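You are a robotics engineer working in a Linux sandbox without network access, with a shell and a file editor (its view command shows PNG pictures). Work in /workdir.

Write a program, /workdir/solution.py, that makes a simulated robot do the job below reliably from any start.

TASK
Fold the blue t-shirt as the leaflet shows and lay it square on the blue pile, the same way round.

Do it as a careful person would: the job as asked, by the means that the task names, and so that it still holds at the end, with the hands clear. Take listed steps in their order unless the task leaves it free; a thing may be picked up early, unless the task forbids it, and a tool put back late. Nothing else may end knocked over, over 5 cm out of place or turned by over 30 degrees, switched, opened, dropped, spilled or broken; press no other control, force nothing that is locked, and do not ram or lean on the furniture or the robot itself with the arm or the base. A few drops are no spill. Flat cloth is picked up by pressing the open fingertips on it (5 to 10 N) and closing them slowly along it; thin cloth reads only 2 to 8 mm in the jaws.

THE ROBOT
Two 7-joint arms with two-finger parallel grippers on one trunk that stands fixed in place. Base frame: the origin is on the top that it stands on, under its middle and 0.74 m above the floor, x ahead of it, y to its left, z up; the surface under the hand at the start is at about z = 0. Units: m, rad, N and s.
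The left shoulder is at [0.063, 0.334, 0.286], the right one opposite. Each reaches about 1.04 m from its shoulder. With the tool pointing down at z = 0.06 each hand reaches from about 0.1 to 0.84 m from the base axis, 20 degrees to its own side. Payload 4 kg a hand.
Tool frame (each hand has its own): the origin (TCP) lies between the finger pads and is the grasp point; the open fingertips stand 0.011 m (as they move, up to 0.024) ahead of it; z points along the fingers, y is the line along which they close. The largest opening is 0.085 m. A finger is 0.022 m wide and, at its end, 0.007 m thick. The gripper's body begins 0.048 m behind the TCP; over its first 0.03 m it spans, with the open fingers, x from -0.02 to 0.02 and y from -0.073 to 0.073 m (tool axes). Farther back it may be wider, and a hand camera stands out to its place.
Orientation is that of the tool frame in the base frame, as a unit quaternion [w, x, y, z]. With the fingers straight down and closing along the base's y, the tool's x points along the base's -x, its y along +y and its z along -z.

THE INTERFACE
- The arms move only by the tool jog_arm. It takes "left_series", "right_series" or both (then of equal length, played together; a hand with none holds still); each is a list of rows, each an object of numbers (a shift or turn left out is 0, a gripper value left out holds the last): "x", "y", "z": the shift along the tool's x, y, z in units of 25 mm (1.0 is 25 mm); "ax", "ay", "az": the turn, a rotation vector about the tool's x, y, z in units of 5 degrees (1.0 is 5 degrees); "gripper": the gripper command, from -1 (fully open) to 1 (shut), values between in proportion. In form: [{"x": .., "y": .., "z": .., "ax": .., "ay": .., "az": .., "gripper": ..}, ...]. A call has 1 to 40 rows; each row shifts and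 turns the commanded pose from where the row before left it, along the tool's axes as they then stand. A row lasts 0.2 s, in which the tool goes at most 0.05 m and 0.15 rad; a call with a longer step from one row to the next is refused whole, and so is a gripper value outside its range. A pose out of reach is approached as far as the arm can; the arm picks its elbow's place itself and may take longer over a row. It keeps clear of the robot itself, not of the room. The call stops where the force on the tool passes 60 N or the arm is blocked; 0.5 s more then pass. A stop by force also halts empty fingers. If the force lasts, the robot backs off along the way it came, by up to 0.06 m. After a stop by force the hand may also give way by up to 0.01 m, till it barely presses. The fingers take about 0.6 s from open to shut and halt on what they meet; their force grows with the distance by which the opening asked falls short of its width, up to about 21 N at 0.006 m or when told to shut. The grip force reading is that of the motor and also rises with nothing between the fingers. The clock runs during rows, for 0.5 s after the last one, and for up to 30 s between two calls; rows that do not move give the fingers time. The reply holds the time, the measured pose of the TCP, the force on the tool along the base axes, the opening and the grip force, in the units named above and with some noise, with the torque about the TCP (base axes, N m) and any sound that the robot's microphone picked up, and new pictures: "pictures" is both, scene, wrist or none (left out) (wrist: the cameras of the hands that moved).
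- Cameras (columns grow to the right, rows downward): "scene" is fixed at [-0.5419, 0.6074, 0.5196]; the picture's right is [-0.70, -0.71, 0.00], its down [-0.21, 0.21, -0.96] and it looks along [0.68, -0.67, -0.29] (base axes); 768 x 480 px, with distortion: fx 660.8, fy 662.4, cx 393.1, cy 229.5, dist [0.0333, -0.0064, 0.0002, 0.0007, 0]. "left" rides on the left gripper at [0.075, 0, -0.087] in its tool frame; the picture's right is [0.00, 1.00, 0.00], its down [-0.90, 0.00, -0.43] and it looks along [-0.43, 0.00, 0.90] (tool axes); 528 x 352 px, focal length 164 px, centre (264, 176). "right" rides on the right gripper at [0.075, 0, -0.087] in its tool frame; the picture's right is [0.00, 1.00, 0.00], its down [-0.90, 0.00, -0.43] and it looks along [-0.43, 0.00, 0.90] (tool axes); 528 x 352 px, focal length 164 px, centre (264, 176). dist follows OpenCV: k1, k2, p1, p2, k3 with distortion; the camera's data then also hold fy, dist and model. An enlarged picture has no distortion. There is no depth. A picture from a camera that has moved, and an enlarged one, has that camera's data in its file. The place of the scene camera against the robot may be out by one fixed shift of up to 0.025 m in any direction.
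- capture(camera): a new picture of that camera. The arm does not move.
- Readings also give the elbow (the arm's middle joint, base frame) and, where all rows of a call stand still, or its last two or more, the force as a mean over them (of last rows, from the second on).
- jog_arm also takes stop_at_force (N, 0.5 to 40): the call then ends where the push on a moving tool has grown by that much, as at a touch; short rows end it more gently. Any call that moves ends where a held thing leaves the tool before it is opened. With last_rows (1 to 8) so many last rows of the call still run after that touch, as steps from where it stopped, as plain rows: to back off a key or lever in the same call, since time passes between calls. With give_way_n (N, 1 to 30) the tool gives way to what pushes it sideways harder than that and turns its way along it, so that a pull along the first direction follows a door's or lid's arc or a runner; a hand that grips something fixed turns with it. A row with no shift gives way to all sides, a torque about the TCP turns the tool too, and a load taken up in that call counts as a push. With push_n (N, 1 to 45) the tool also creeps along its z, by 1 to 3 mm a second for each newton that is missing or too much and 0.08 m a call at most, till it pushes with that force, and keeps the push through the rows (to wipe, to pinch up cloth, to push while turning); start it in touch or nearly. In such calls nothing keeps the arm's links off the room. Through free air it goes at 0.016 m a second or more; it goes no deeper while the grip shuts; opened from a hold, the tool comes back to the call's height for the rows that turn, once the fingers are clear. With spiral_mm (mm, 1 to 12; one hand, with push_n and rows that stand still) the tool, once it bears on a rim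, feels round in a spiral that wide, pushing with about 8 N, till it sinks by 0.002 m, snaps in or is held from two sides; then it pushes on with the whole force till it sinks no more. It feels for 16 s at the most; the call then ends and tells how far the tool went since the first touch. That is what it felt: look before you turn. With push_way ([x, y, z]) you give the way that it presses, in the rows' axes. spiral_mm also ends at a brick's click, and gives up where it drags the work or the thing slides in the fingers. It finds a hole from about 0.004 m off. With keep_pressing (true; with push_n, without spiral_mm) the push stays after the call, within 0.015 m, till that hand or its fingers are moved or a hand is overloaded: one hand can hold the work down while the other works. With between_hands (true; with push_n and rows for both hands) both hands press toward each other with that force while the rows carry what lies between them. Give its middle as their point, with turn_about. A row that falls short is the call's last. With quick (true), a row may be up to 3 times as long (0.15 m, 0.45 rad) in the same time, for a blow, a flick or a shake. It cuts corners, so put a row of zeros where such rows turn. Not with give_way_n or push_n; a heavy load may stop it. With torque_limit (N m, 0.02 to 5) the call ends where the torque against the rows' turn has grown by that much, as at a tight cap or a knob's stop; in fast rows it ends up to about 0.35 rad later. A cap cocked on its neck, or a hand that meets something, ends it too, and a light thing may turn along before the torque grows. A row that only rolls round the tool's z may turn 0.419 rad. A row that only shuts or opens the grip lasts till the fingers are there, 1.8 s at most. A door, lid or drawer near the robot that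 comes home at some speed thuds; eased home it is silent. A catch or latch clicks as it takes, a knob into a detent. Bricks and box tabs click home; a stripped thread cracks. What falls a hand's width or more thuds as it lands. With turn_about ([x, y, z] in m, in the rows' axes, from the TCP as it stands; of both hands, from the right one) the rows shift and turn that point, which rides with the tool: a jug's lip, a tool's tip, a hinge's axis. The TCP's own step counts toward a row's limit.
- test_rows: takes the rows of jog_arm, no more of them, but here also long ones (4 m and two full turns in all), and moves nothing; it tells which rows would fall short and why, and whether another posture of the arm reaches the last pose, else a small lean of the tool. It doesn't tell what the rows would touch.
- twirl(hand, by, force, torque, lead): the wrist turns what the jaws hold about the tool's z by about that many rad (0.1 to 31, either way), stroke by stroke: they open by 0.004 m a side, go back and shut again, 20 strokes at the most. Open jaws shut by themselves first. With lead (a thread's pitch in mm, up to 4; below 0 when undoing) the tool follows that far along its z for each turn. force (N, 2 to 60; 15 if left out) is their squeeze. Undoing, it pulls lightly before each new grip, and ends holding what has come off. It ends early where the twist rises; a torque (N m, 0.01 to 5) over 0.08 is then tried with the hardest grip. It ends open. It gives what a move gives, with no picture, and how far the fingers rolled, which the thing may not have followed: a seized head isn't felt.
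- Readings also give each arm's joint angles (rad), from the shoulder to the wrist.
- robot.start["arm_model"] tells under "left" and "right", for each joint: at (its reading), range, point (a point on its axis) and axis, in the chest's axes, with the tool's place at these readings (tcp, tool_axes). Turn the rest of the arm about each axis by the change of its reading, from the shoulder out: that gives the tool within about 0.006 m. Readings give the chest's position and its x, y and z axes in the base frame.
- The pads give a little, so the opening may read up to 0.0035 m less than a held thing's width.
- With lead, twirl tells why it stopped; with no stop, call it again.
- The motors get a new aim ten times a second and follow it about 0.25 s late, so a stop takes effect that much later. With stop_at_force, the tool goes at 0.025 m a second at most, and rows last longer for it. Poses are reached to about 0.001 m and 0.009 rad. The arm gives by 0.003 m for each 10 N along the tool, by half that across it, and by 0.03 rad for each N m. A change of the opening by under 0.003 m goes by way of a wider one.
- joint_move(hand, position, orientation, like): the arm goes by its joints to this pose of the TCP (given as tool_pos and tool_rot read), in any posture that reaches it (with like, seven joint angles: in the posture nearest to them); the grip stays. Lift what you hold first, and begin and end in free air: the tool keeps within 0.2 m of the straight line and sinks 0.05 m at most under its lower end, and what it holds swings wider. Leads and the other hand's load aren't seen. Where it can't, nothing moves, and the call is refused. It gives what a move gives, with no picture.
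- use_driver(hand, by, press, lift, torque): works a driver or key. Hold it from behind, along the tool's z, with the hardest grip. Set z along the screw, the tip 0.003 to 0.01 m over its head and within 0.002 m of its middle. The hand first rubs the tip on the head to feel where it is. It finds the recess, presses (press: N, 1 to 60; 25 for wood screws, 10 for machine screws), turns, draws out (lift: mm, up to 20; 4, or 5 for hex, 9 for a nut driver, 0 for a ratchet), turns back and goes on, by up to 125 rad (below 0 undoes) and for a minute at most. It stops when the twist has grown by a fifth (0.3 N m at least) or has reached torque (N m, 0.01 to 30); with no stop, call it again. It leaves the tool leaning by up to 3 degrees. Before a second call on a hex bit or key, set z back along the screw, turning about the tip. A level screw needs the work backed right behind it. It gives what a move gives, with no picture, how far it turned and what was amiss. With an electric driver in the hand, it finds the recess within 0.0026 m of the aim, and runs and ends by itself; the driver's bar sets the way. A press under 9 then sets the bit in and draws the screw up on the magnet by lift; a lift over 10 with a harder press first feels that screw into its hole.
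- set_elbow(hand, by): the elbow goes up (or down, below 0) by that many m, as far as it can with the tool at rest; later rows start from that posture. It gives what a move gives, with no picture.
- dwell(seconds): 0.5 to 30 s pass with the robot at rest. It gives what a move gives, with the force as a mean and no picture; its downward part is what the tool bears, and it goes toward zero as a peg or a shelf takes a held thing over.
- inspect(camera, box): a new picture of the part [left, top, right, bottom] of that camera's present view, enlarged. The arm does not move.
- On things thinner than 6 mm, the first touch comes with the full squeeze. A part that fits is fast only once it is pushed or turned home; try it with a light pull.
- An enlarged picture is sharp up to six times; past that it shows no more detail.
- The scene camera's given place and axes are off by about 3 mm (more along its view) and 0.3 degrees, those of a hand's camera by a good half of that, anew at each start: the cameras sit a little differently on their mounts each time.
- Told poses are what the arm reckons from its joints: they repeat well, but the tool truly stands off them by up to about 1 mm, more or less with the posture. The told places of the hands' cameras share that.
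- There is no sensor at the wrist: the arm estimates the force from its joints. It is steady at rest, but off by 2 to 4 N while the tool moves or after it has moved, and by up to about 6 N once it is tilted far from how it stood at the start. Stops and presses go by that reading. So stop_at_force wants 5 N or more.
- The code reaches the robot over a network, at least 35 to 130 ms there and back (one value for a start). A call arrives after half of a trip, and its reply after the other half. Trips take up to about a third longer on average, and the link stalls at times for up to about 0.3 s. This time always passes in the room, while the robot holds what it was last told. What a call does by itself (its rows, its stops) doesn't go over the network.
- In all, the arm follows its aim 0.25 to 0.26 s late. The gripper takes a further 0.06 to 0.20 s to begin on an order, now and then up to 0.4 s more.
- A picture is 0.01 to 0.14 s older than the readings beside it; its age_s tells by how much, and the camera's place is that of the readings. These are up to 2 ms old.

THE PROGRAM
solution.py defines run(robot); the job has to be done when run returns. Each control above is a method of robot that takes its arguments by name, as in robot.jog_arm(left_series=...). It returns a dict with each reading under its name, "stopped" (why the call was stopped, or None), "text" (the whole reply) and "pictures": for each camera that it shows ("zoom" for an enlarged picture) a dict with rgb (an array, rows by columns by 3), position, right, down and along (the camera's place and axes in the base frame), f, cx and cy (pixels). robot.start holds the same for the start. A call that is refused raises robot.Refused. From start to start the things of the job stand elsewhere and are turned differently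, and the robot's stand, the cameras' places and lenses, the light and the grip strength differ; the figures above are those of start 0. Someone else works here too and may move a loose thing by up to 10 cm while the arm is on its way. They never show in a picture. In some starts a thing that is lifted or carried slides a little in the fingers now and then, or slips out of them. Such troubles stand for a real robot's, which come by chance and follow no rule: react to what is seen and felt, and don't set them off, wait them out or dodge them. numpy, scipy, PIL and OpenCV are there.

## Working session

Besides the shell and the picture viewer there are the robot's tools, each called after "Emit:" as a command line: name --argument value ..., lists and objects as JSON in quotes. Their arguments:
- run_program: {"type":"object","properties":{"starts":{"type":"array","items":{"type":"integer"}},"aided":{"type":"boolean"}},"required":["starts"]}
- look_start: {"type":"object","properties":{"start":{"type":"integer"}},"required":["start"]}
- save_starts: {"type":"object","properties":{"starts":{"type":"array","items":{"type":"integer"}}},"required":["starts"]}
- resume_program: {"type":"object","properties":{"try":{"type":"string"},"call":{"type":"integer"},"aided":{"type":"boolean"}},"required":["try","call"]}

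Start 0 reads:
clock: 0.0
left_tool_pos: [0.4596, -0.0083, 0.3651]
left_tool_rot: [0.0, 0.0, 1.0, -0.001]
left_wrist_force: [0.0, 0.0, 0.0]
left_ft_torque: [0.0, 0.0, 0.0]
left_finger_gap: 0.0851
left_gripper_force: 0.1
left_joint angles: [0.684, 0.524, -0.031, 0.97, 0.014, 1.648, 2.431]
left_elbow: [0.2261, 0.2009, 0.65]
right_tool_pos: [0.4427, -0.6083, 0.2636]
right_tool_rot: [0.0, 0.0, 1.0, 0.001]
right_wrist_force: [0.0, 0.0, 0.0]
right_ft_torque: [0.0, 0.0, 0.0]
right_finger_gap: 0.0851
right_gripper_force: 0.1
right_joint angles: [-0.396, 0.433, 0.358, 1.464, -0.155, 1.271, -2.37]
right_elbow: [0.2221, -0.405, 0.667]
chest position: [-0.0002, -0.0002, 0.2858]
chest axes: [[1.0, -0.0004, 0.0], [0.0004, 1.0, 0.0], [0.0, 0.0, 1.0]]
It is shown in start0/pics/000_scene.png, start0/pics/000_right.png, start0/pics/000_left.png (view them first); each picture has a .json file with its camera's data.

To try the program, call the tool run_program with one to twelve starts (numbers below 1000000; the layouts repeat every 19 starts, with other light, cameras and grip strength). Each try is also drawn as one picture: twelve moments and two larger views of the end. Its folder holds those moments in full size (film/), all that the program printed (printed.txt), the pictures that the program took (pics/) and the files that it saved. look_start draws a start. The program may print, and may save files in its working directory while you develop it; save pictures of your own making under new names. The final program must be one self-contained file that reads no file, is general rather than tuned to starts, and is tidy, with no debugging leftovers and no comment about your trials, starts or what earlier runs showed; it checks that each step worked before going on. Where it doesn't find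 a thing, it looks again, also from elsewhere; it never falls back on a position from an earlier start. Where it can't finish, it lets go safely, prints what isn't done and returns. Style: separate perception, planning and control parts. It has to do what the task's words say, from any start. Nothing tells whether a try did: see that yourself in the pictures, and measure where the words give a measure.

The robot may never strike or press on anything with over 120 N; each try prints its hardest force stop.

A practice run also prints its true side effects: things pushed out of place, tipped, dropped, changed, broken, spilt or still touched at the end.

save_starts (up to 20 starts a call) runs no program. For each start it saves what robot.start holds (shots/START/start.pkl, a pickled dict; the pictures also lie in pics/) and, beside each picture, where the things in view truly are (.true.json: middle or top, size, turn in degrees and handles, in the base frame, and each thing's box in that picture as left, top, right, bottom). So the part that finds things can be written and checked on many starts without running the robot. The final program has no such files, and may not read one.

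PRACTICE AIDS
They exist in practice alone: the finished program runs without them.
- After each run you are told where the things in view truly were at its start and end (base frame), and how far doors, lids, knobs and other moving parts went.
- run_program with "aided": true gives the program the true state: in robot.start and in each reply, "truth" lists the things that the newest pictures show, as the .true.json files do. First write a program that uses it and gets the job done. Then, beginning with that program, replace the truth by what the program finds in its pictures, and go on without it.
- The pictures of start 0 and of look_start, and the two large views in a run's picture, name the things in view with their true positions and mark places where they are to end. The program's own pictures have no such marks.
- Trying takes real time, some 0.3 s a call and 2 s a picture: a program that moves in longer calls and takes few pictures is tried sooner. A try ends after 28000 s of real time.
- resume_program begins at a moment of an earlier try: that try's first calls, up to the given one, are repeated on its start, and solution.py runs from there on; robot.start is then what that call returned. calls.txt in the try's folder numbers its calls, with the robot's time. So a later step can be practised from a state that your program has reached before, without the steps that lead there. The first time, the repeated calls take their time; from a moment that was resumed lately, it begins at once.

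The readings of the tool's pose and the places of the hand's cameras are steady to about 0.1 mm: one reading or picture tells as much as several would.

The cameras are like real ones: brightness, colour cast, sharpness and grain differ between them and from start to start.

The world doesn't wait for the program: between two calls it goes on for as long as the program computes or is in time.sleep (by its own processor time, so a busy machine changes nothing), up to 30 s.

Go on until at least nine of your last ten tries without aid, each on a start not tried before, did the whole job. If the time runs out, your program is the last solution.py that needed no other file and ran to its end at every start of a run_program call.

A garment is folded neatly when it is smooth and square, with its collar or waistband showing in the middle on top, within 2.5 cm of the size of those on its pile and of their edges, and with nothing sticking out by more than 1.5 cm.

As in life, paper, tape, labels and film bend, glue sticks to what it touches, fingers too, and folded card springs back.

```bash
cd /workdir; ls -laR . | head -50; cat start0/pics/*.json; nproc; free -g
```

```text
.:
total 16
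drwxr-xr-x  4 agent agent 4096 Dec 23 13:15 .
drwxr-xr-x 22 root  root  4096 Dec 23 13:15 ..
drwxr-xr-x  2 agent agent 4096 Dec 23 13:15 pics
drwxr-xr-x  3 agent agent 4096 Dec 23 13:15 start0

./pics:
total 8
drwxr-xr-x 2 agent agent 4096 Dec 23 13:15 .
drwxr-xr-x 4 agent agent 4096 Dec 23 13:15 ..

./start0:
total 12
drwxr-xr-x 3 agent agent 4096 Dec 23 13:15 .
drwxr-xr-x 4 agent agent 4096 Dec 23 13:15 ..
drwxr-xr-x 2 agent agent 4096 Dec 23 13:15 pics

./start0/pics:
total 888
drwxr-xr-x 2 agent agent   4096 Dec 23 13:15 .
drwxr-xr-x 3 agent agent   4096 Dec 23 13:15 ..
-rw-r--r-- 1 agent agent    197 Jan  1  1970 000_left.json
-rw-r--r-- 1 agent agent 207618 Jan  1  1970 000_left.png
-rw-r--r-- 1 agent agent    193 Jan  1  1970 000_right.json
-rw-r--r-- 1 agent agent 236529 Jan  1  1970 000_right.png
-rw-r--r-- 1 agent agent    278 Jan  1  1970 000_scene.json
-rw-r--r-- 1 agent agent 439525 Jan  1  1970 000_scene.png
{"position": [0.3847, -0.0094, 0.4514], "right": [0.0005, 1.0, 0.0001], "down": [0.9033, -0.0004, 0.4289], "along": [0.4289, -0.0002, -0.9033], "f": 164.1, "cx": 264.0, "cy": 176.0, "age_s": 0.028}{"position": [0.3673, -0.6084, 0.351], "right": [0.0001, 1.0, 0.0022], "down": [0.9027, -0.001, 0.4304], "along": [0.4304, 0.002, -0.9027], "f": 164.1, "cx": 264.0, "cy": 176.0, "age_s": 0.028}{"position": [-0.5419, 0.6074, 0.5196], "right": [-0.7016, -0.7126, 0.0], "down": [-0.2093, 0.2061, -0.9559], "along": [0.6812, -0.6706, -0.2938], "f": 660.8, "cx": 393.1, "cy": 229.5, "fy": 662.4, "dist": [0.0333, -0.0064, 0.0002, 0.0007, 0], "model": "radial", "age_s": 0.044}2
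               total        used        free      shared  buff/cache   available
Mem:               3           0           3           0           0           3
Swap:              0           0           0
```

View /workdir/start0/pics/000_scene.png

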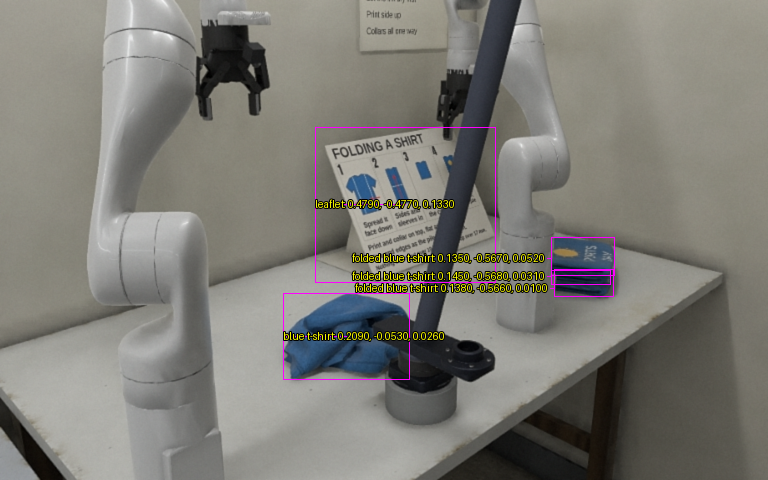

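View /workdir/start0/pics/000_right.png

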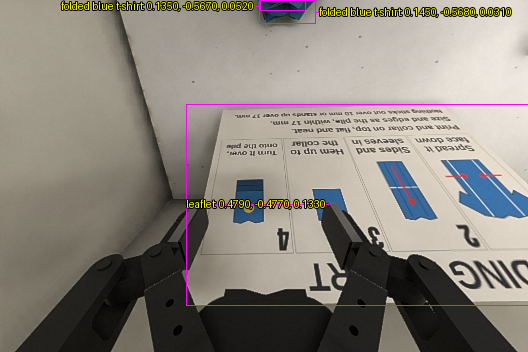

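View /workdir/start0/pics/000_left.png

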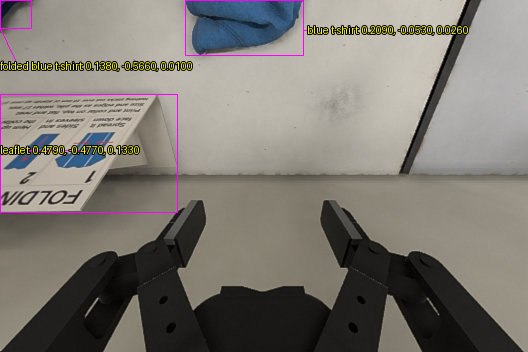

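Emit:
save_starts --starts '[0,1,2,3,4,5,6,7,8,9,10,11,12,13,14,15,16,17,18]'

```text
shots/0: start.pkl, pics/000_scene.true.json, pics/000_right.true.json, pics/000_left.true.json
shots/1: start.pkl, pics/000_scene.true.json, pics/000_right.true.json, pics/000_left.true.json
shots/2: start.pkl, pics/000_scene.true.json, pics/000_right.true.json, pics/000_left.true.json
shots/3: start.pkl, pics/000_scene.true.json, pics/000_right.true.json, pics/000_left.true.json
shots/4: start.pkl, pics/000_scene.true.json, pics/000_right.true.json, pics/000_left.true.json
shots/5: start.pkl, pics/000_scene.true.json, pics/000_right.true.json, pics/000_left.true.json
shots/6: start.pkl, pics/000_scene.true.json, pics/000_right.true.json, pics/000_left.true.json
shots/7: start.pkl, pics/000_scene.true.json, pics/000_right.true.json, pics/000_left.true.json
shots/8: start.pkl, pics/000_scene.true.json, pics/000_right.true.json, pics/000_left.true.json
shots/9: start.pkl, pics/000_scene.true.json, pics/000_right.true.json, pics/000_left.true.json
shots/10: start.pkl, pics/000_scene.true.json, pics/000_right.true.json, pics/000_left.true.json
shots/11: start.pkl, pics/000_scene.true.json, pics/000_right.true.json, pics/000_left.true.json
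shots/12: start.pkl, pics/000_scene.true.json, pics/000_right.true.json, pics/000_left.true.json
shots/13: start.pkl, pics/000_scene.true.json, pics/000_right.true.json, pics/000_left.true.json
shots/14: start.pkl, pics/000_scene.true.json, pics/000_right.true.json, pics/000_left.true.json
shots/15: start.pkl, pics/000_scene.true.json, pics/000_right.true.json, pics/000_left.true.json
shots/16: start.pkl, pics/000_scene.true.json, pics/000_right.true.json, pics/000_left.true.json
shots/17: start.pkl, pics/000_scene.true.json, pics/000_right.true.json, pics/000_left.true.json
shots/18: start.pkl, pics/000_scene.true.json, pics/000_right.true.json, pics/000_left.true.json
```

```bash
cd /workdir; cat shots/0/pics/000_scene.true.json; python3 -c "
import pickle
d=pickle.load(open('shots/0/start.pkl','rb'))
for k,v in d.items():
    if k!='pictures': print(k,v)
    else:
        for c in v: print(c,{a:(b if a!='rgb' else b.shape) for a,b in v[c].items()})
"; python3 -V; pip list 2>/dev/null; which gcc g++ cc clang
```

```text
{"time_s": 0.0, "things": [{"name": "blue t-shirt", "centre": [0.209, -0.053, 0.026], "corners": [[0.139, -0.125, 0.031], [0.299, -0.153, 0.007], [0.253, 0.053, 0.008], [0.101, -0.007, 0.005]], "top_z": 0.073, "own_corners": [[0.226, -0.061, 0.001], [0.197, -0.001, 0.001], [0.179, 0.037, 0.005], [0.268, -0.132, 0.001]], "lies_open": 0.24, "neck": [0.219, 0.062, 0.001], "box": [283, 293, 409, 379]}, {"name": "leaflet", "centre": [0.479, -0.477, 0.133], "size": [0.42, 0.193, 0.265], "yaw": -89.0, "tilt": 0, "foot_top_z": [0.0, 0.265], "box": [315, 127, 495, 282]}, {"name": "folded blue t-shirt", "centre": [0.135, -0.567, 0.052], "size": [0.189, 0.229, 0.021], "yaw": -64.0, "tilt": 0, "foot_top_z": [0.042, 0.062], "box": [551, 237, 614, 275]}, {"name": "folded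 blue t-shirt", "centre": [0.145, -0.568, 0.031], "size": [0.189, 0.229, 0.021], "yaw": -63.0, "tilt": 0, "foot_top_z": [0.018, 0.043], "box": [551, 270, 610, 284]}, {"name": "folded blue t-shirt", "centre": [0.138, -0.566, 0.01], "size": [0.189, 0.229, 0.021], "yaw": -66.0, "tilt": 0, "foot_top_z": [-0.002, 0.022], "box": [554, 269, 613, 296]}]}stopped None
text clock: 0.0
left_tool_pos: [0.4596, -0.0083, 0.3651]
left_tool_rot: [0.0, 0.0, 1.0, -0.001]
left_wrist_force: [0.0, 0.0, 0.0]
left_ft_torque: [0.0, 0.0, 0.0]
left_finger_gap: 0.0851
left_gripper_force: 0.1
left_joint angles: [0.684, 0.524, -0.031, 0.97, 0.014, 1.648, 2.431]
left_elbow: [0.2261, 0.2009, 0.65]
right_tool_pos: [0.4427, -0.6083, 0.2636]
right_tool_rot: [0.0, 0.0, 1.0, 0.001]
right_wrist_force: [0.0, 0.0, 0.0]
right_ft_torque: [0.0, 0.0, 0.0]
right_finger_gap: 0.0851
right_gripper_force: 0.1
right_joint angles: [-0.396, 0.433, 0.358, 1.464, -0.155, 1.271, -2.37]
right_elbow: [0.2221, -0.405, 0.667]
chest position: [-0.0002, -0.0002, 0.2858]
chest axes: [[1.0, -0.0004, 0.0], [0.0004, 1.0, 0.0], [0.0, 0.0, 1.0]]
clock 0.0
left_tool_pos [0.4596, -0.0083, 0.3651]
left_tool_rot [0.0, 0.0, 1.0, -0.001]
left_wrist_force [0.0, 0.0, 0.0]
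left_ft_torque [0.0, 0.0, 0.0]
left_finger_gap 0.0851
left_gripper_force 0.1
left_joint angles [0.684, 0.524, -0.031, 0.97, 0.014, 1.648, 2.431]
left_elbow [0.2261, 0.2009, 0.65]
right_tool_pos [0.4427, -0.6083, 0.2636]
right_tool_rot [0.0, 0.0, 1.0, 0.001]
right_wrist_force [0.0, 0.0, 0.0]
right_ft_torque [0.0, 0.0, 0.0]
right_finger_gap 0.0851
right_gripper_force 0.1
right_joint angles [-0.396, 0.433, 0.358, 1.464, -0.155, 1.271, -2.37]
right_elbow [0.2221, -0.405, 0.667]
chest position [-0.0002, -0.0002, 0.2858]
chest axes [[1.0, -0.0004, 0.0], [0.0004, 1.0, 0.0], [0.0, 0.0, 1.0]]
scene {'position': array([-0.5419,  0.6074,  0.5196]), 'right': array([-0.7016, -0.7126,  0.    ]), 'down': array([-0.2093,  0.2061, -0.9559]), 'along': array([ 0.6812, -0.6706, -0.2938]), 'f': 660.8, 'cx': 393.1, 'cy': 229.5, 'fy': 662.4, 'dist': array([ 0.0333, -0.0064,  0.0002,  0.0007,  0.    ]), 'model': 'radial', 'age_s': 0.044, 'rgb': (480, 768, 3)}
right {'position': array([ 0.3673, -0.6084,  0.351 ]), 'right': array([1.0e-04, 1.0e+00, 2.2e-03]), 'down': array([ 0.9027, -0.001 ,  0.4304]), 'along': array([ 0.4304,  0.002 , -0.9027]), 'f': 164.1, 'cx': 264.0, 'cy': 176.0, 'age_s': 0.028, 'rgb': (352, 528, 3)}
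left {'position': array([ 0.3847, -0.0094,  0.4514]), 'right': array([5.e-04, 1.e+00, 1.e-04]), 'down': array([ 9.033e-01, -4.000e-04,  4.289e-01]), 'along': array([ 4.289e-01, -2.000e-04, -9.033e-01]), 'f': 164.1, 'cx': 264.0, 'cy': 176.0, 'age_s': 0.028, 'rgb': (352, 528, 3)}
arm_model {'left': {'at': [0.68365, 0.5236, -0.03107, 0.97023, 0.01466, 1.64759, 2.43212], 'range': [[-3.05433, 3.05433], [-2.19911, 2.19911], [-3.05433, 3.05433], [0.03491, 2.53073], [-3.05433, 3.05433], [-2.04204, 2.04204], [-3.05433, 3.05433]], 'point': [[0.06, 0.33, -0.1283], [0.0634, 0.3342, 0.0], [0.149, 0.2727, 0.1822], [0.2263, 0.2014, 0.3645], [0.3799, 0.0612, 0.3807], [0.4599, -0.0077, 0.3889], [0.4597, -0.008, 0.2214]], 'axis': [[0.0, 0.0, -1.0], [0.6316, 0.7753, 0.0], [0.3876, -0.3158, 0.8661], [0.6522, 0.7579, -0.0156], [0.7565, -0.6495, 0.0771], [0.6515, 0.7587, -0.001], [-0.0003, -0.001, -1.0]], 'slides': [False, False, False, False, False, False, False], 'tcp': [0.4597, -0.0082, 0.0794], 'tool_axes': [[-1.0, 0.0, 0.0003], [0.0, 1.0, -0.001], [-0.0003, -0.001, -1.0]]}, 'right': {'at': [-0.39706, 0.43354, 0.35797, 1.46468, -0.15603, 1.2713, -2.37051], 'range': [[-3.05433, 3.05433], [-2.19911, 2.19911], [-3.05433, 3.05433], [0.03491, 2.53073], [-3.05433, 3.05433], [-2.04204, 2.04204], [-3.05433, 3.05433]], 'point': [[0.06, -0.33, -0.1283], [0.0579, -0.335, 0.0], [0.137, -0.375, 0.191], [0.2226, -0.4045, 0.3809], [0.3697, -0.5384, 0.3185], [0.4425, -0.6088, 0.2872], [0.4427, -0.6085, 0.1197]], 'axis': [[0.0, 0.0, 1.0], [0.3867, 0.9222, 0.0], [-0.3874, 0.1624, -0.9075], [0.6554, 0.7408, -0.1472], [-0.6857, 0.6653, 0.2952], [0.6966, 0.7174, 0.0012], [-0.0008, -0.001, 1.0]], 'slides': [False, False, False, False, False, False, False], 'tcp': [0.4429, -0.6083, -0.0223], 'tool_axes': [[-1.0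, -0.0004, -0.0008], [-0.0004, 1.0, 0.001], [0.0008, 0.001, -1.0]]}}
Python 3.13.15which: no gcc in (/usr/local/sbin:/usr/local/bin:/usr/sbin:/usr/bin:/sbin:/bin)
which: no g++ in (/usr/local/sbin:/usr/local/bin:/usr/sbin:/usr/bin:/sbin:/bin)
which: no cc in (/usr/local/sbin:/usr/local/bin:/usr/sbin:/usr/bin:/sbin:/bin)
which: no clang in (/usr/local/sbin:/usr/local/bin:/usr/sbin:/usr/bin:/sbin:/bin)
```

```bash
cd /workdir; python3 -c "
import pickle,json,cv2,numpy as np
ims=[]
for s in range(19):
    d=pickle.load(open(f'shots/{s}/start.pkl','rb'))
    print(s,d['left_tool_pos'],d['right_tool_pos'],d['pictures']['scene']['position'],d['chest position'])
    seen=set()
    for c in ['scene','left','right']:
        j=json.load(open(f'shots/{s}/pics/000_{c}.true.json'))
        for t in (j if isinstance(j,list) else j['things']):
            t.pop('box',None)
            if str(t) not in seen: print('   ',t)
            seen.add(str(t))
    im=d['pictures']['scene']['rgb'][:,:,::-1].copy()
    cv2.putText(im,str(s),(10,30),0,1,(0,0,255),2)
    ims.append(im)
ims+= [ims[0]*0]*5
for k in range(4):
    cv2.imwrite(f'pics/sc{k}.png',np.vstack([np.hstack(ims[k*6+i*2:k*6+i*2+2]) for i in range(3)]))
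"
```

```text
0 [0.4596, -0.0083, 0.3651] [0.4427, -0.6083, 0.2636] [-0.5419  0.6074  0.5196] [-0.0002, -0.0002, 0.2858]
    {'name': 'blue t-shirt', 'centre': [0.209, -0.053, 0.026], 'corners': [[0.139, -0.125, 0.031], [0.299, -0.153, 0.007], [0.253, 0.053, 0.008], [0.101, -0.007, 0.005]], 'top_z': 0.073, 'own_corners': [[0.226, -0.061, 0.001], [0.197, -0.001, 0.001], [0.179, 0.037, 0.005], [0.268, -0.132, 0.001]], 'lies_open': 0.24, 'neck': [0.219, 0.062, 0.001]}
    {'name': 'leaflet', 'centre': [0.479, -0.477, 0.133], 'size': [0.42, 0.193, 0.265], 'yaw': -89.0, 'tilt': 0, 'foot_top_z': [0.0, 0.265]}
    {'name': 'folded blue t-shirt', 'centre': [0.135, -0.567, 0.052], 'size': [0.189, 0.229, 0.021], 'yaw': -64.0, 'tilt': 0, 'foot_top_z': [0.042, 0.062]}
    {'name': 'folded blue t-shirt', 'centre': [0.145, -0.568, 0.031], 'size': [0.189, 0.229, 0.021], 'yaw': -63.0, 'tilt': 0, 'foot_top_z': [0.018, 0.043]}
    {'name': 'folded blue t-shirt', 'centre': [0.138, -0.566, 0.01], 'size': [0.189, 0.229, 0.021], 'yaw': -66.0, 'tilt': 0, 'foot_top_z': [-0.002, 0.022]}
1 [0.4537, -0.079, 0.337] [0.3691, -0.4855, 0.3573] [-0.3544 -0.1385  0.4488] [0.0001, -0.0001, 0.2858]
    {'name': 'blue t-shirt', 'centre': [0.19, -0.152, 0.026], 'corners': [[0.233, -0.243, 0.031], [0.316, -0.103, 0.007], [0.107, -0.073, 0.008], [0.109, -0.236, 0.005]], 'top_z': 0.073, 'own_corners': [[0.204, -0.139, 0.001], [0.137, -0.144, 0.001], [0.095, -0.148, 0.005], [0.285, -0.125, 0.001]], 'lies_open': 0.24, 'neck': [0.087, -0.102, 0.001]}
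    {'name': 'folded blue t-shirt', 'centre': [0.406, -0.399, 0.052], 'size': [0.189, 0.229, 0.021], 'yaw': -58.0, 'tilt': 0, 'foot_top_z': [0.042, 0.062]}
    {'name': 'folded blue t-shirt', 'centre': [0.42, -0.4, 0.031], 'size': [0.189, 0.229, 0.021], 'yaw': -57.0, 'tilt': 0, 'foot_top_z': [0.018, 0.043]}
    {'name': 'leaflet', 'centre': [0.637, -0.228, 0.133], 'size': [0.42, 0.193, 0.265], 'yaw': -44.0, 'tilt': 0, 'foot_top_z': [0.0, 0.265]}
    {'name': 'folded blue t-shirt', 'centre': [0.41, -0.397, 0.01], 'size': [0.189, 0.229, 0.021], 'yaw': -60.0, 'tilt': 0, 'foot_top_z': [-0.002, 0.022]}
2 [0.4593, -0.0049, 0.3652] [0.3975, -0.5288, 0.3302] [-0.3637 -0.1272  0.3924] [-0.0, -0.0, 0.2859]
    {'name': 'blue t-shirt', 'centre': [0.146, -0.177, 0.026], 'corners': [[0.17, -0.274, 0.031], [0.279, -0.154, 0.007], [0.08, -0.083, 0.008], [0.05, -0.243, 0.005]], 'top_z': 0.073, 'own_corners': [[0.162, -0.167, 0.001], [0.096, -0.158, 0.001], [0.054, -0.154, 0.005], [0.244, -0.169, 0.001]], 'lies_open': 0.24, 'neck': [0.054, -0.107, 0.001]}
    {'name': 'folded blue t-shirt', 'centre': [0.424, -0.446, 0.052], 'size': [0.189, 0.229, 0.021], 'yaw': -66.0, 'tilt': 0, 'foot_top_z': [0.042, 0.062]}
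    {'name': 'folded blue t-shirt', 'centre': [0.433, -0.445, 0.031], 'size': [0.189, 0.229, 0.021], 'yaw': -65.0, 'tilt': 0, 'foot_top_z': [0.018, 0.043]}
    {'name': 'folded blue t-shirt', 'centre': [0.424, -0.442, 0.01], 'size': [0.189, 0.229, 0.021], 'yaw': -67.0, 'tilt': 0, 'foot_top_z': [-0.002, 0.022]}
    {'name': 'leaflet', 'centre': [0.709, -0.317, 0.133], 'size': [0.42, 0.193, 0.265], 'yaw': -43.0, 'tilt': 0, 'foot_top_z': [0.0, 0.265]}
3 [0.4591, -0.0254, 0.3649] [0.4514, -0.4848, 0.3583] [-0.3078  0.3646  0.3733] [-0.0001, -0.0001, 0.2858]
    {'name': 'blue t-shirt', 'centre': [0.137, -0.124, 0.026], 'corners': [[0.064, -0.193, 0.031], [0.222, -0.228, 0.007], [0.186, -0.02, 0.008], [0.032, -0.073, 0.005]], 'top_z': 0.073, 'own_corners': [[0.153, -0.133, 0.001], [0.128, -0.071, 0.001], [0.111, -0.033, 0.005], [0.192, -0.206, 0.001]], 'lies_open': 0.24, 'neck': [0.153, -0.01, 0.001]}
    {'name': 'leaflet', 'centre': [0.447, -0.425, 0.133], 'size': [0.42, 0.193, 0.265], 'yaw': -97.0, 'tilt': 0, 'foot_top_z': [0.0, 0.265]}
4 [0.4592, -0.0239, 0.3649] [0.3973, -0.5018, 0.3564] [-0.2749 -0.1007  0.6111] [0.0, 0.0, 0.2858]
    {'name': 'blue t-shirt', 'centre': [0.221, -0.147, 0.026], 'corners': [[0.347, -0.194, 0.007], [0.211, -0.032, 0.008], [0.104, -0.155, 0.005], [0.192, -0.243, 0.031]], 'top_z': 0.073, 'own_corners': [[0.24, -0.146, 0.001], [0.187, -0.105, 0.001], [0.153, -0.08, 0.005], [0.309, -0.19, 0.001]], 'lies_open': 0.24, 'neck': [0.177, -0.04, 0.001]}
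    {'name': 'folded blue t-shirt', 'centre': [0.432, -0.504, 0.052], 'size': [0.189, 0.229, 0.021], 'yaw': -54.0, 'tilt': 0, 'foot_top_z': [0.042, 0.062]}
    {'name': 'folded blue t-shirt', 'centre': [0.445, -0.503, 0.031], 'size': [0.189, 0.229, 0.021], 'yaw': -52.0, 'tilt': 0, 'foot_top_z': [0.018, 0.043]}
    {'name': 'folded blue t-shirt', 'centre': [0.438, -0.504, 0.01], 'size': [0.189, 0.229, 0.021], 'yaw': -55.0, 'tilt': 0, 'foot_top_z': [-0.002, 0.022]}
    {'name': 'leaflet', 'centre': [0.623, -0.301, 0.133], 'size': [0.42, 0.193, 0.265], 'yaw': -46.0, 'tilt': 0, 'foot_top_z': [0.0, 0.265]}
5 [0.4577, -0.0384, 0.3645] [0.4444, -0.511, 0.3136] [-0.1055 -0.0364  0.777 ] [-0.0, -0.0001, 0.2859]
    {'name': 'blue t-shirt', 'centre': [0.215, -0.159, 0.026], 'corners': [[0.241, -0.256, 0.031], [0.347, -0.133, 0.007], [0.146, -0.066, 0.008], [0.12, -0.227, 0.005]], 'top_z': 0.073, 'own_corners': [[0.23, -0.148, 0.001], [0.164, -0.141, 0.001], [0.122, -0.138, 0.005], [0.313, -0.149, 0.001]], 'lies_open': 0.24, 'neck': [0.122, -0.091, 0.001]}
    {'name': 'folded blue t-shirt', 'centre': [0.399, -0.437, 0.052], 'size': [0.189, 0.229, 0.021], 'yaw': -44.0, 'tilt': 0, 'foot_top_z': [0.042, 0.062]}
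    {'name': 'folded blue t-shirt', 'centre': [0.408, -0.428, 0.031], 'size': [0.189, 0.229, 0.021], 'yaw': -43.0, 'tilt': 0, 'foot_top_z': [0.018, 0.043]}
    {'name': 'folded blue t-shirt', 'centre': [0.4, -0.431, 0.01], 'size': [0.189, 0.229, 0.021], 'yaw': -45.0, 'tilt': 0, 'foot_top_z': [-0.002, 0.022]}
    {'name': 'leaflet', 'centre': [0.679, -0.307, 0.133], 'size': [0.42, 0.193, 0.265], 'yaw': -35.0, 'tilt': 0, 'foot_top_z': [0.0, 0.265]}
6 [0.4525, -0.0811, 0.3471] [0.454, -0.6346, 0.2842] [-0.0915 -0.016   0.7804] [0.0001, 0.0, 0.2857]
    {'name': 'blue t-shirt', 'centre': [0.198, -0.113, 0.026], 'corners': [[0.184, -0.212, 0.031], [0.329, -0.14, 0.007], [0.171, -0.001, 0.008], [0.084, -0.139, 0.005]], 'top_z': 0.073, 'own_corners': [[0.216, -0.109, 0.001], [0.158, -0.077, 0.001], [0.12, -0.058, 0.005], [0.292, -0.142, 0.001]], 'lies_open': 0.24, 'neck': [0.138, -0.014, 0.001]}
    {'name': 'folded blue t-shirt', 'centre': [0.418, -0.469, 0.052], 'size': [0.189, 0.229, 0.021], 'yaw': -18.0, 'tilt': 0, 'foot_top_z': [0.042, 0.062]}
    {'name': 'folded blue t-shirt', 'centre': [0.426, -0.464, 0.031], 'size': [0.189, 0.229, 0.021], 'yaw': -17.0, 'tilt': 0, 'foot_top_z': [0.018, 0.043]}
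    {'name': 'folded blue t-shirt', 'centre': [0.419, -0.468, 0.01], 'size': [0.189, 0.229, 0.021], 'yaw': -19.0, 'tilt': 0, 'foot_top_z': [-0.002, 0.022]}
    {'name': 'leaflet', 'centre': [0.717, -0.339, 0.133], 'size': [0.42, 0.193, 0.265], 'yaw': -43.0, 'tilt': 0, 'foot_top_z': [0.0, 0.265]}
7 [0.4551, 0.064, 0.3649] [0.4056, -0.3617, 0.2936] [-0.2368  0.4578  0.3813] [-0.0, -0.0001, 0.2857]
    {'name': 'blue t-shirt', 'centre': [0.242, -0.038, 0.026], 'corners': [[0.188, -0.123, 0.031], [0.35, -0.119, 0.007], [0.264, 0.074, 0.008], [0.127, -0.014, 0.005]], 'top_z': 0.073, 'own_corners': [[0.26, -0.043, 0.001], [0.22, 0.011, 0.001], [0.195, 0.044, 0.005], [0.315, -0.105, 0.001]], 'lies_open': 0.24, 'neck': [0.23, 0.076, 0.001]}
    {'name': 'leaflet', 'centre': [0.466, -0.44, 0.133], 'size': [0.42, 0.193, 0.265], 'yaw': -97.0, 'tilt': 0, 'foot_top_z': [0.0, 0.265]}
    {'name': 'folded blue t-shirt', 'centre': [0.132, -0.539, 0.052], 'size': [0.189, 0.229, 0.021], 'yaw': -75.0, 'tilt': 0, 'foot_top_z': [0.042, 0.062]}
    {'name': 'folded blue t-shirt', 'centre': [0.143, -0.536, 0.031], 'size': [0.189, 0.229, 0.021], 'yaw': -74.0, 'tilt': 0, 'foot_top_z': [0.018, 0.043]}
    {'name': 'folded blue t-shirt', 'centre': [0.136, -0.53, 0.01], 'size': [0.189, 0.229, 0.021], 'yaw': -76.0, 'tilt': 0, 'foot_top_z': [-0.002, 0.022]}
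8 [0.4589, -0.0287, 0.3652] [0.4637, -0.5928, 0.2705] [-0.3315 -0.0454  0.4732] [0.0001, -0.0001, 0.2859]
    {'name': 'blue t-shirt', 'centre': [0.236, -0.145, 0.026], 'corners': [[0.234, -0.246, 0.031], [0.37, -0.158, 0.007], [0.196, -0.038, 0.008], [0.126, -0.185, 0.005]], 'top_z': 0.073, 'own_corners': [[0.254, -0.14, 0.001], [0.192, -0.115, 0.001], [0.153, -0.1, 0.005], [0.333, -0.164, 0.001]], 'lies_open': 0.24, 'neck': [0.166, -0.054, 0.001]}
    {'name': 'folded blue t-shirt', 'centre': [0.511, -0.522, 0.052], 'size': [0.189, 0.229, 0.021], 'yaw': -33.0, 'tilt': 0, 'foot_top_z': [0.042, 0.062]}
    {'name': 'folded blue t-shirt', 'centre': [0.516, -0.51, 0.031], 'size': [0.189, 0.229, 0.021], 'yaw': -32.0, 'tilt': 0, 'foot_top_z': [0.018, 0.043]}
    {'name': 'folded blue t-shirt', 'centre': [0.508, -0.511, 0.01], 'size': [0.189, 0.229, 0.021], 'yaw': -35.0, 'tilt': 0, 'foot_top_z': [-0.002, 0.022]}
    {'name': 'leaflet', 'centre': [0.583, -0.173, 0.133], 'size': [0.42, 0.193, 0.265], 'yaw': -47.0, 'tilt': 0, 'foot_top_z': [0.0, 0.265]}
9 [0.4508, -0.0905, 0.3044] [0.3592, -0.5314, 0.3456] [-0.4212 -0.0722  0.3198] [-0.0001, -0.0, 0.2858]
    {'name': 'blue t-shirt', 'centre': [0.121, -0.162, 0.026], 'corners': [[0.146, -0.259, 0.031], [0.254, -0.138, 0.007], [0.055, -0.068, 0.008], [0.025, -0.229, 0.005]], 'top_z': 0.073, 'own_corners': [[0.137, -0.152, 0.001], [0.071, -0.144, 0.001], [0.029, -0.139, 0.005], [0.22, -0.154, 0.001]], 'lies_open': 0.24, 'neck': [0.029, -0.092, 0.001]}
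    {'name': 'leaflet', 'centre': [0.597, -0.17, 0.133], 'size': [0.42, 0.193, 0.265], 'yaw': -36.0, 'tilt': 0, 'foot_top_z': [0.0, 0.265]}
    {'name': 'folded blue t-shirt', 'centre': [0.455, -0.523, 0.052], 'size': [0.189, 0.229, 0.021], 'yaw': -60.0, 'tilt': 0, 'foot_top_z': [0.042, 0.062]}
    {'name': 'folded blue t-shirt', 'centre': [0.467, -0.524, 0.031], 'size': [0.189, 0.229, 0.021], 'yaw': -58.0, 'tilt': 0, 'foot_top_z': [0.018, 0.043]}
    {'name': 'folded blue t-shirt', 'centre': [0.458, -0.521, 0.01], 'size': [0.189, 0.229, 0.021], 'yaw': -61.0, 'tilt': 0, 'foot_top_z': [-0.002, 0.022]}
10 [0.4558, -0.0609, 0.365] [0.4349, -0.6141, 0.2564] [-0.1429 -0.3281  0.9751] [-0.0001, -0.0001, 0.2858]
    {'name': 'blue t-shirt', 'centre': [0.145, -0.066, 0.026], 'corners': [[0.12, -0.163, 0.031], [0.273, -0.109, 0.007], [0.131, 0.048, 0.008], [0.029, -0.079, 0.005]], 'top_z': 0.073, 'own_corners': [[0.164, -0.065, 0.001], [0.11, -0.026, 0.001], [0.075, -0.002, 0.005], [0.235, -0.106, 0.001]], 'lies_open': 0.24, 'neck': [0.098, 0.039, 0.001]}
    {'name': 'leaflet', 'centre': [0.422, -0.421, 0.133], 'size': [0.42, 0.193, 0.265], 'yaw': -74.0, 'tilt': 0, 'foot_top_z': [0.0, 0.265]}
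    {'name': 'folded blue t-shirt', 'centre': [0.079, -0.586, 0.052], 'size': [0.189, 0.229, 0.021], 'yaw': -108.0, 'tilt': 0, 'foot_top_z': [0.042, 0.062]}
    {'name': 'folded blue t-shirt', 'centre': [0.087, -0.594, 0.031], 'size': [0.189, 0.229, 0.021], 'yaw': -107.0, 'tilt': 0, 'foot_top_z': [0.018, 0.043]}
    {'name': 'folded blue t-shirt', 'centre': [0.083, -0.585, 0.01], 'size': [0.189, 0.229, 0.021], 'yaw': -109.0, 'tilt': 0, 'foot_top_z': [-0.002, 0.022]}
11 [0.4599, -0.019, 0.3642] [0.3781, -0.5711, 0.3355] [-0.0867 -0.0225  0.7855] [-0.0001, 0.0, 0.2859]
    {'name': 'blue t-shirt', 'centre': [0.193, -0.165, 0.026], 'corners': [[0.122, -0.236, 0.031], [0.281, -0.267, 0.007], [0.24, -0.06, 0.008], [0.087, -0.117, 0.005]], 'top_z': 0.073, 'own_corners': [[0.21, -0.173, 0.001], [0.183, -0.112, 0.001], [0.165, -0.074, 0.005], [0.251, -0.245, 0.001]], 'lies_open': 0.24, 'neck': [0.206, -0.05, 0.001]}
    {'name': 'leaflet', 'centre': [0.387, -0.605, 0.133], 'size': [0.42, 0.193, 0.265], 'yaw': -89.0, 'tilt': 0, 'foot_top_z': [0.0, 0.265]}
    {'name': 'folded blue t-shirt', 'centre': [0.086, -0.551, 0.052], 'size': [0.189, 0.229, 0.021], 'yaw': -109.0, 'tilt': 0, 'foot_top_z': [0.042, 0.062]}
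    {'name': 'folded blue t-shirt', 'centre': [0.094, -0.558, 0.031], 'size': [0.189, 0.229, 0.021], 'yaw': -108.0, 'tilt': 0, 'foot_top_z': [0.018, 0.043]}
    {'name': 'folded blue t-shirt', 'centre': [0.089, -0.549, 0.01], 'size': [0.189, 0.229, 0.021], 'yaw': -110.0, 'tilt': 0, 'foot_top_z': [-0.002, 0.022]}
12 [0.4584, -0.0366, 0.3648] [0.4184, -0.4668, 0.3231] [-0.6908 -0.0455  0.4657] [0.0002, 0.0, 0.2857]
    {'name': 'blue t-shirt', 'centre': [0.228, -0.141, 0.026], 'corners': [[0.251, -0.239, 0.031], [0.361, -0.119, 0.007], [0.163, -0.047, 0.008], [0.131, -0.207, 0.005]], 'top_z': 0.073, 'own_corners': [[0.244, -0.132, 0.001], [0.178, -0.123, 0.001], [0.136, -0.118, 0.005], [0.326, -0.135, 0.001]], 'lies_open': 0.24, 'neck': [0.137, -0.071, 0.001]}
    {'name': 'folded blue t-shirt', 'centre': [0.431, -0.547, 0.052], 'size': [0.189, 0.229, 0.021], 'yaw': -48.0, 'tilt': 0, 'foot_top_z': [0.042, 0.062]}
    {'name': 'folded blue t-shirt', 'centre': [0.44, -0.542, 0.031], 'size': [0.189, 0.229, 0.021], 'yaw': -47.0, 'tilt': 0, 'foot_top_z': [0.018, 0.043]}
    {'name': 'folded blue t-shirt', 'centre': [0.434, -0.544, 0.01], 'size': [0.189, 0.229, 0.021], 'yaw': -49.0, 'tilt': 0, 'foot_top_z': [-0.002, 0.022]}
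    {'name': 'leaflet', 'centre': [0.647, -0.29, 0.133], 'size': [0.42, 0.193, 0.265], 'yaw': -42.0, 'tilt': 0, 'foot_top_z': [0.0, 0.265]}
13 [0.5428, -0.0279, 0.2857] [0.4225, -0.5408, 0.359] [-0.398  -0.1489  0.4051] [0.0002, 0.0, 0.2857]
    {'name': 'blue t-shirt', 'centre': [0.18, -0.106, 0.026], 'corners': [[0.201, -0.205, 0.031], [0.313, -0.087, 0.007], [0.116, -0.011, 0.008], [0.082, -0.17, 0.005]], 'top_z': 0.073, 'own_corners': [[0.196, -0.097, 0.001], [0.13, -0.087, 0.001], [0.088, -0.081, 0.005], [0.278, -0.101, 0.001]], 'lies_open': 0.24, 'neck': [0.09, -0.034, 0.001]}
    {'name': 'folded blue t-shirt', 'centre': [0.452, -0.47, 0.052], 'size': [0.189, 0.229, 0.021], 'yaw': -33.0, 'tilt': 0, 'foot_top_z': [0.042, 0.062]}
    {'name': 'leaflet', 'centre': [0.677, -0.238, 0.133], 'size': [0.42, 0.193, 0.265], 'yaw': -49.0, 'tilt': 0, 'foot_top_z': [0.0, 0.265]}
    {'name': 'folded blue t-shirt', 'centre': [0.457, -0.458, 0.031], 'size': [0.189, 0.229, 0.021], 'yaw': -32.0, 'tilt': 0, 'foot_top_z': [0.018, 0.043]}
    {'name': 'folded blue t-shirt', 'centre': [0.449, -0.46, 0.01], 'size': [0.189, 0.229, 0.021], 'yaw': -35.0, 'tilt': 0, 'foot_top_z': [-0.002, 0.022]}
14 [0.459, -0.0226, 0.365] [0.4343, -0.6147, 0.2781] [-0.5005 -0.208   0.9365] [0.0001, 0.0, 0.2859]
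    {'name': 'blue t-shirt', 'centre': [0.206, -0.12, 0.026], 'corners': [[0.219, -0.22, 0.031], [0.341, -0.112, 0.007], [0.151, -0.02, 0.008], [0.103, -0.176, 0.005]], 'top_z': 0.073, 'own_corners': [[0.223, -0.112, 0.001], [0.158, -0.097, 0.001], [0.117, -0.088, 0.005], [0.305, -0.124, 0.001]], 'lies_open': 0.24, 'neck': [0.123, -0.041, 0.001]}
    {'name': 'folded blue t-shirt', 'centre': [0.439, -0.519, 0.052], 'size': [0.189, 0.229, 0.021], 'yaw': -30.0, 'tilt': 0, 'foot_top_z': [0.042, 0.062]}
    {'name': 'folded blue t-shirt', 'centre': [0.445, -0.509, 0.031], 'size': [0.189, 0.229, 0.021], 'yaw': -28.0, 'tilt': 0, 'foot_top_z': [0.018, 0.043]}
    {'name': 'folded blue t-shirt', 'centre': [0.436, -0.51, 0.01], 'size': [0.189, 0.229, 0.021], 'yaw': -31.0, 'tilt': 0, 'foot_top_z': [-0.002, 0.022]}
    {'name': 'leaflet', 'centre': [0.613, -0.256, 0.133], 'size': [0.42, 0.193, 0.265], 'yaw': -44.0, 'tilt': 0, 'foot_top_z': [0.0, 0.265]}
15 [0.4525, -0.0827, 0.2998] [0.4083, -0.4482, 0.3594] [-0.3257 -0.1449  0.5322] [-0.0001, -0.0001, 0.2856]
    {'name': 'blue t-shirt', 'centre': [0.223, -0.116, 0.026], 'corners': [[0.248, -0.214, 0.031], [0.355, -0.092, 0.007], [0.156, -0.023, 0.008], [0.127, -0.184, 0.005]], 'top_z': 0.073, 'own_corners': [[0.239, -0.106, 0.001], [0.173, -0.099, 0.001], [0.131, -0.094, 0.005], [0.321, -0.108, 0.001]], 'lies_open': 0.24, 'neck': [0.131, -0.047, 0.001]}
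    {'name': 'folded blue t-shirt', 'centre': [0.391, -0.494, 0.052], 'size': [0.189, 0.229, 0.021], 'yaw': -28.0, 'tilt': 0, 'foot_top_z': [0.042, 0.062]}
    {'name': 'folded blue t-shirt', 'centre': [0.398, -0.485, 0.031], 'size': [0.189, 0.229, 0.021], 'yaw': -27.0, 'tilt': 0, 'foot_top_z': [0.018, 0.043]}
    {'name': 'folded blue t-shirt', 'centre': [0.389, -0.486, 0.01], 'size': [0.189, 0.229, 0.021], 'yaw': -29.0, 'tilt': 0, 'foot_top_z': [-0.002, 0.022]}
    {'name': 'leaflet', 'centre': [0.718, -0.286, 0.133], 'size': [0.42, 0.193, 0.265], 'yaw': -47.0, 'tilt': 0, 'foot_top_z': [0.0, 0.265]}
16 [0.4596, -0.0126, 0.3646] [0.4012, -0.563, 0.3149] [-0.1099 -0.0444  0.778 ] [0.0, -0.0, 0.2859]
    {'name': 'blue t-shirt', 'centre': [0.147, -0.173, 0.026], 'corners': [[0.179, -0.268, 0.031], [0.277, -0.14, 0.007], [0.074, -0.085, 0.008], [0.056, -0.247, 0.005]], 'top_z': 0.073, 'own_corners': [[0.162, -0.162, 0.001], [0.095, -0.159, 0.001], [0.053, -0.158, 0.005], [0.244, -0.158, 0.001]], 'lies_open': 0.24, 'neck': [0.05, -0.111, 0.001]}
    {'name': 'folded blue t-shirt', 'centre': [0.336, -0.474, 0.052], 'size': [0.189, 0.229, 0.021], 'yaw': -39.0, 'tilt': 0, 'foot_top_z': [0.042, 0.062]}
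    {'name': 'folded blue t-shirt', 'centre': [0.341, -0.462, 0.031], 'size': [0.189, 0.229, 0.021], 'yaw': -38.0, 'tilt': 0, 'foot_top_z': [0.018, 0.043]}
    {'name': 'folded blue t-shirt', 'centre': [0.335, -0.465, 0.01], 'size': [0.189, 0.229, 0.021], 'yaw': -40.0, 'tilt': 0, 'foot_top_z': [-0.002, 0.022]}
    {'name': 'leaflet', 'centre': [0.701, -0.332, 0.133], 'size': [0.42, 0.193, 0.265], 'yaw': -36.0, 'tilt': 0, 'foot_top_z': [0.0, 0.265]}
17 [0.4573, -0.0475, 0.3646] [0.4228, -0.6222, 0.3183] [-0.096  -0.018   0.7777] [-0.0, 0.0001, 0.2858]
    {'name': 'blue t-shirt', 'centre': [0.21, -0.113, 0.026], 'corners': [[0.217, -0.213, 0.031], [0.345, -0.113, 0.007], [0.161, -0.01, 0.008], [0.104, -0.162, 0.005]], 'top_z': 0.073, 'own_corners': [[0.227, -0.106, 0.001], [0.164, -0.087, 0.001], [0.123, -0.075, 0.005], [0.308, -0.122, 0.001]], 'lies_open': 0.24, 'neck': [0.132, -0.029, 0.001]}
    {'name': 'folded blue t-shirt', 'centre': [0.363, -0.46, 0.052], 'size': [0.189, 0.229, 0.021], 'yaw': -54.0, 'tilt': 0, 'foot_top_z': [0.042, 0.062]}
    {'name': 'folded blue t-shirt', 'centre': [0.377, -0.46, 0.031], 'size': [0.189, 0.229, 0.021], 'yaw': -53.0, 'tilt': 0, 'foot_top_z': [0.018, 0.043]}
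    {'name': 'folded blue t-shirt', 'centre': [0.369, -0.46, 0.01], 'size': [0.189, 0.229, 0.021], 'yaw': -56.0, 'tilt': 0, 'foot_top_z': [-0.002, 0.022]}
    {'name': 'leaflet', 'centre': [0.702, -0.292, 0.133], 'size': [0.42, 0.193, 0.265], 'yaw': -41.0, 'tilt': 0, 'foot_top_z': [0.0, 0.265]}
18 [0.458, -0.0409, 0.3654] [0.3669, -0.5084, 0.3441] [-0.0991 -0.0453  0.7849] [0.0001, -0.0, 0.2859]
    {'name': 'blue t-shirt', 'centre': [0.223, -0.147, 0.026], 'corners': [[0.213, -0.247, 0.031], [0.356, -0.17, 0.007], [0.193, -0.037, 0.008], [0.11, -0.178, 0.005]], 'top_z': 0.073, 'own_corners': [[0.242, -0.143, 0.001], [0.182, -0.113, 0.001], [0.144, -0.095, 0.005], [0.319, -0.173, 0.001]], 'lies_open': 0.24, 'neck': [0.161, -0.051, 0.001]}
    {'name': 'folded blue t-shirt', 'centre': [0.464, -0.579, 0.052], 'size': [0.189, 0.229, 0.021], 'yaw': -46.0, 'tilt': 0, 'foot_top_z': [0.042, 0.062]}
    {'name': 'folded blue t-shirt', 'centre': [0.473, -0.572, 0.031], 'size': [0.189, 0.229, 0.021], 'yaw': -45.0, 'tilt': 0, 'foot_top_z': [0.018, 0.043]}
    {'name': 'folded blue t-shirt', 'centre': [0.466, -0.575, 0.01], 'size': [0.189, 0.229, 0.021], 'yaw': -47.0, 'tilt': 0, 'foot_top_z': [-0.002, 0.022]}
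    {'name': 'leaflet', 'centre': [0.682, -0.337, 0.133], 'size': [0.42, 0.193, 0.265], 'yaw': -39.0, 'tilt': 0, 'foot_top_z': [0.0, 0.265]}
```

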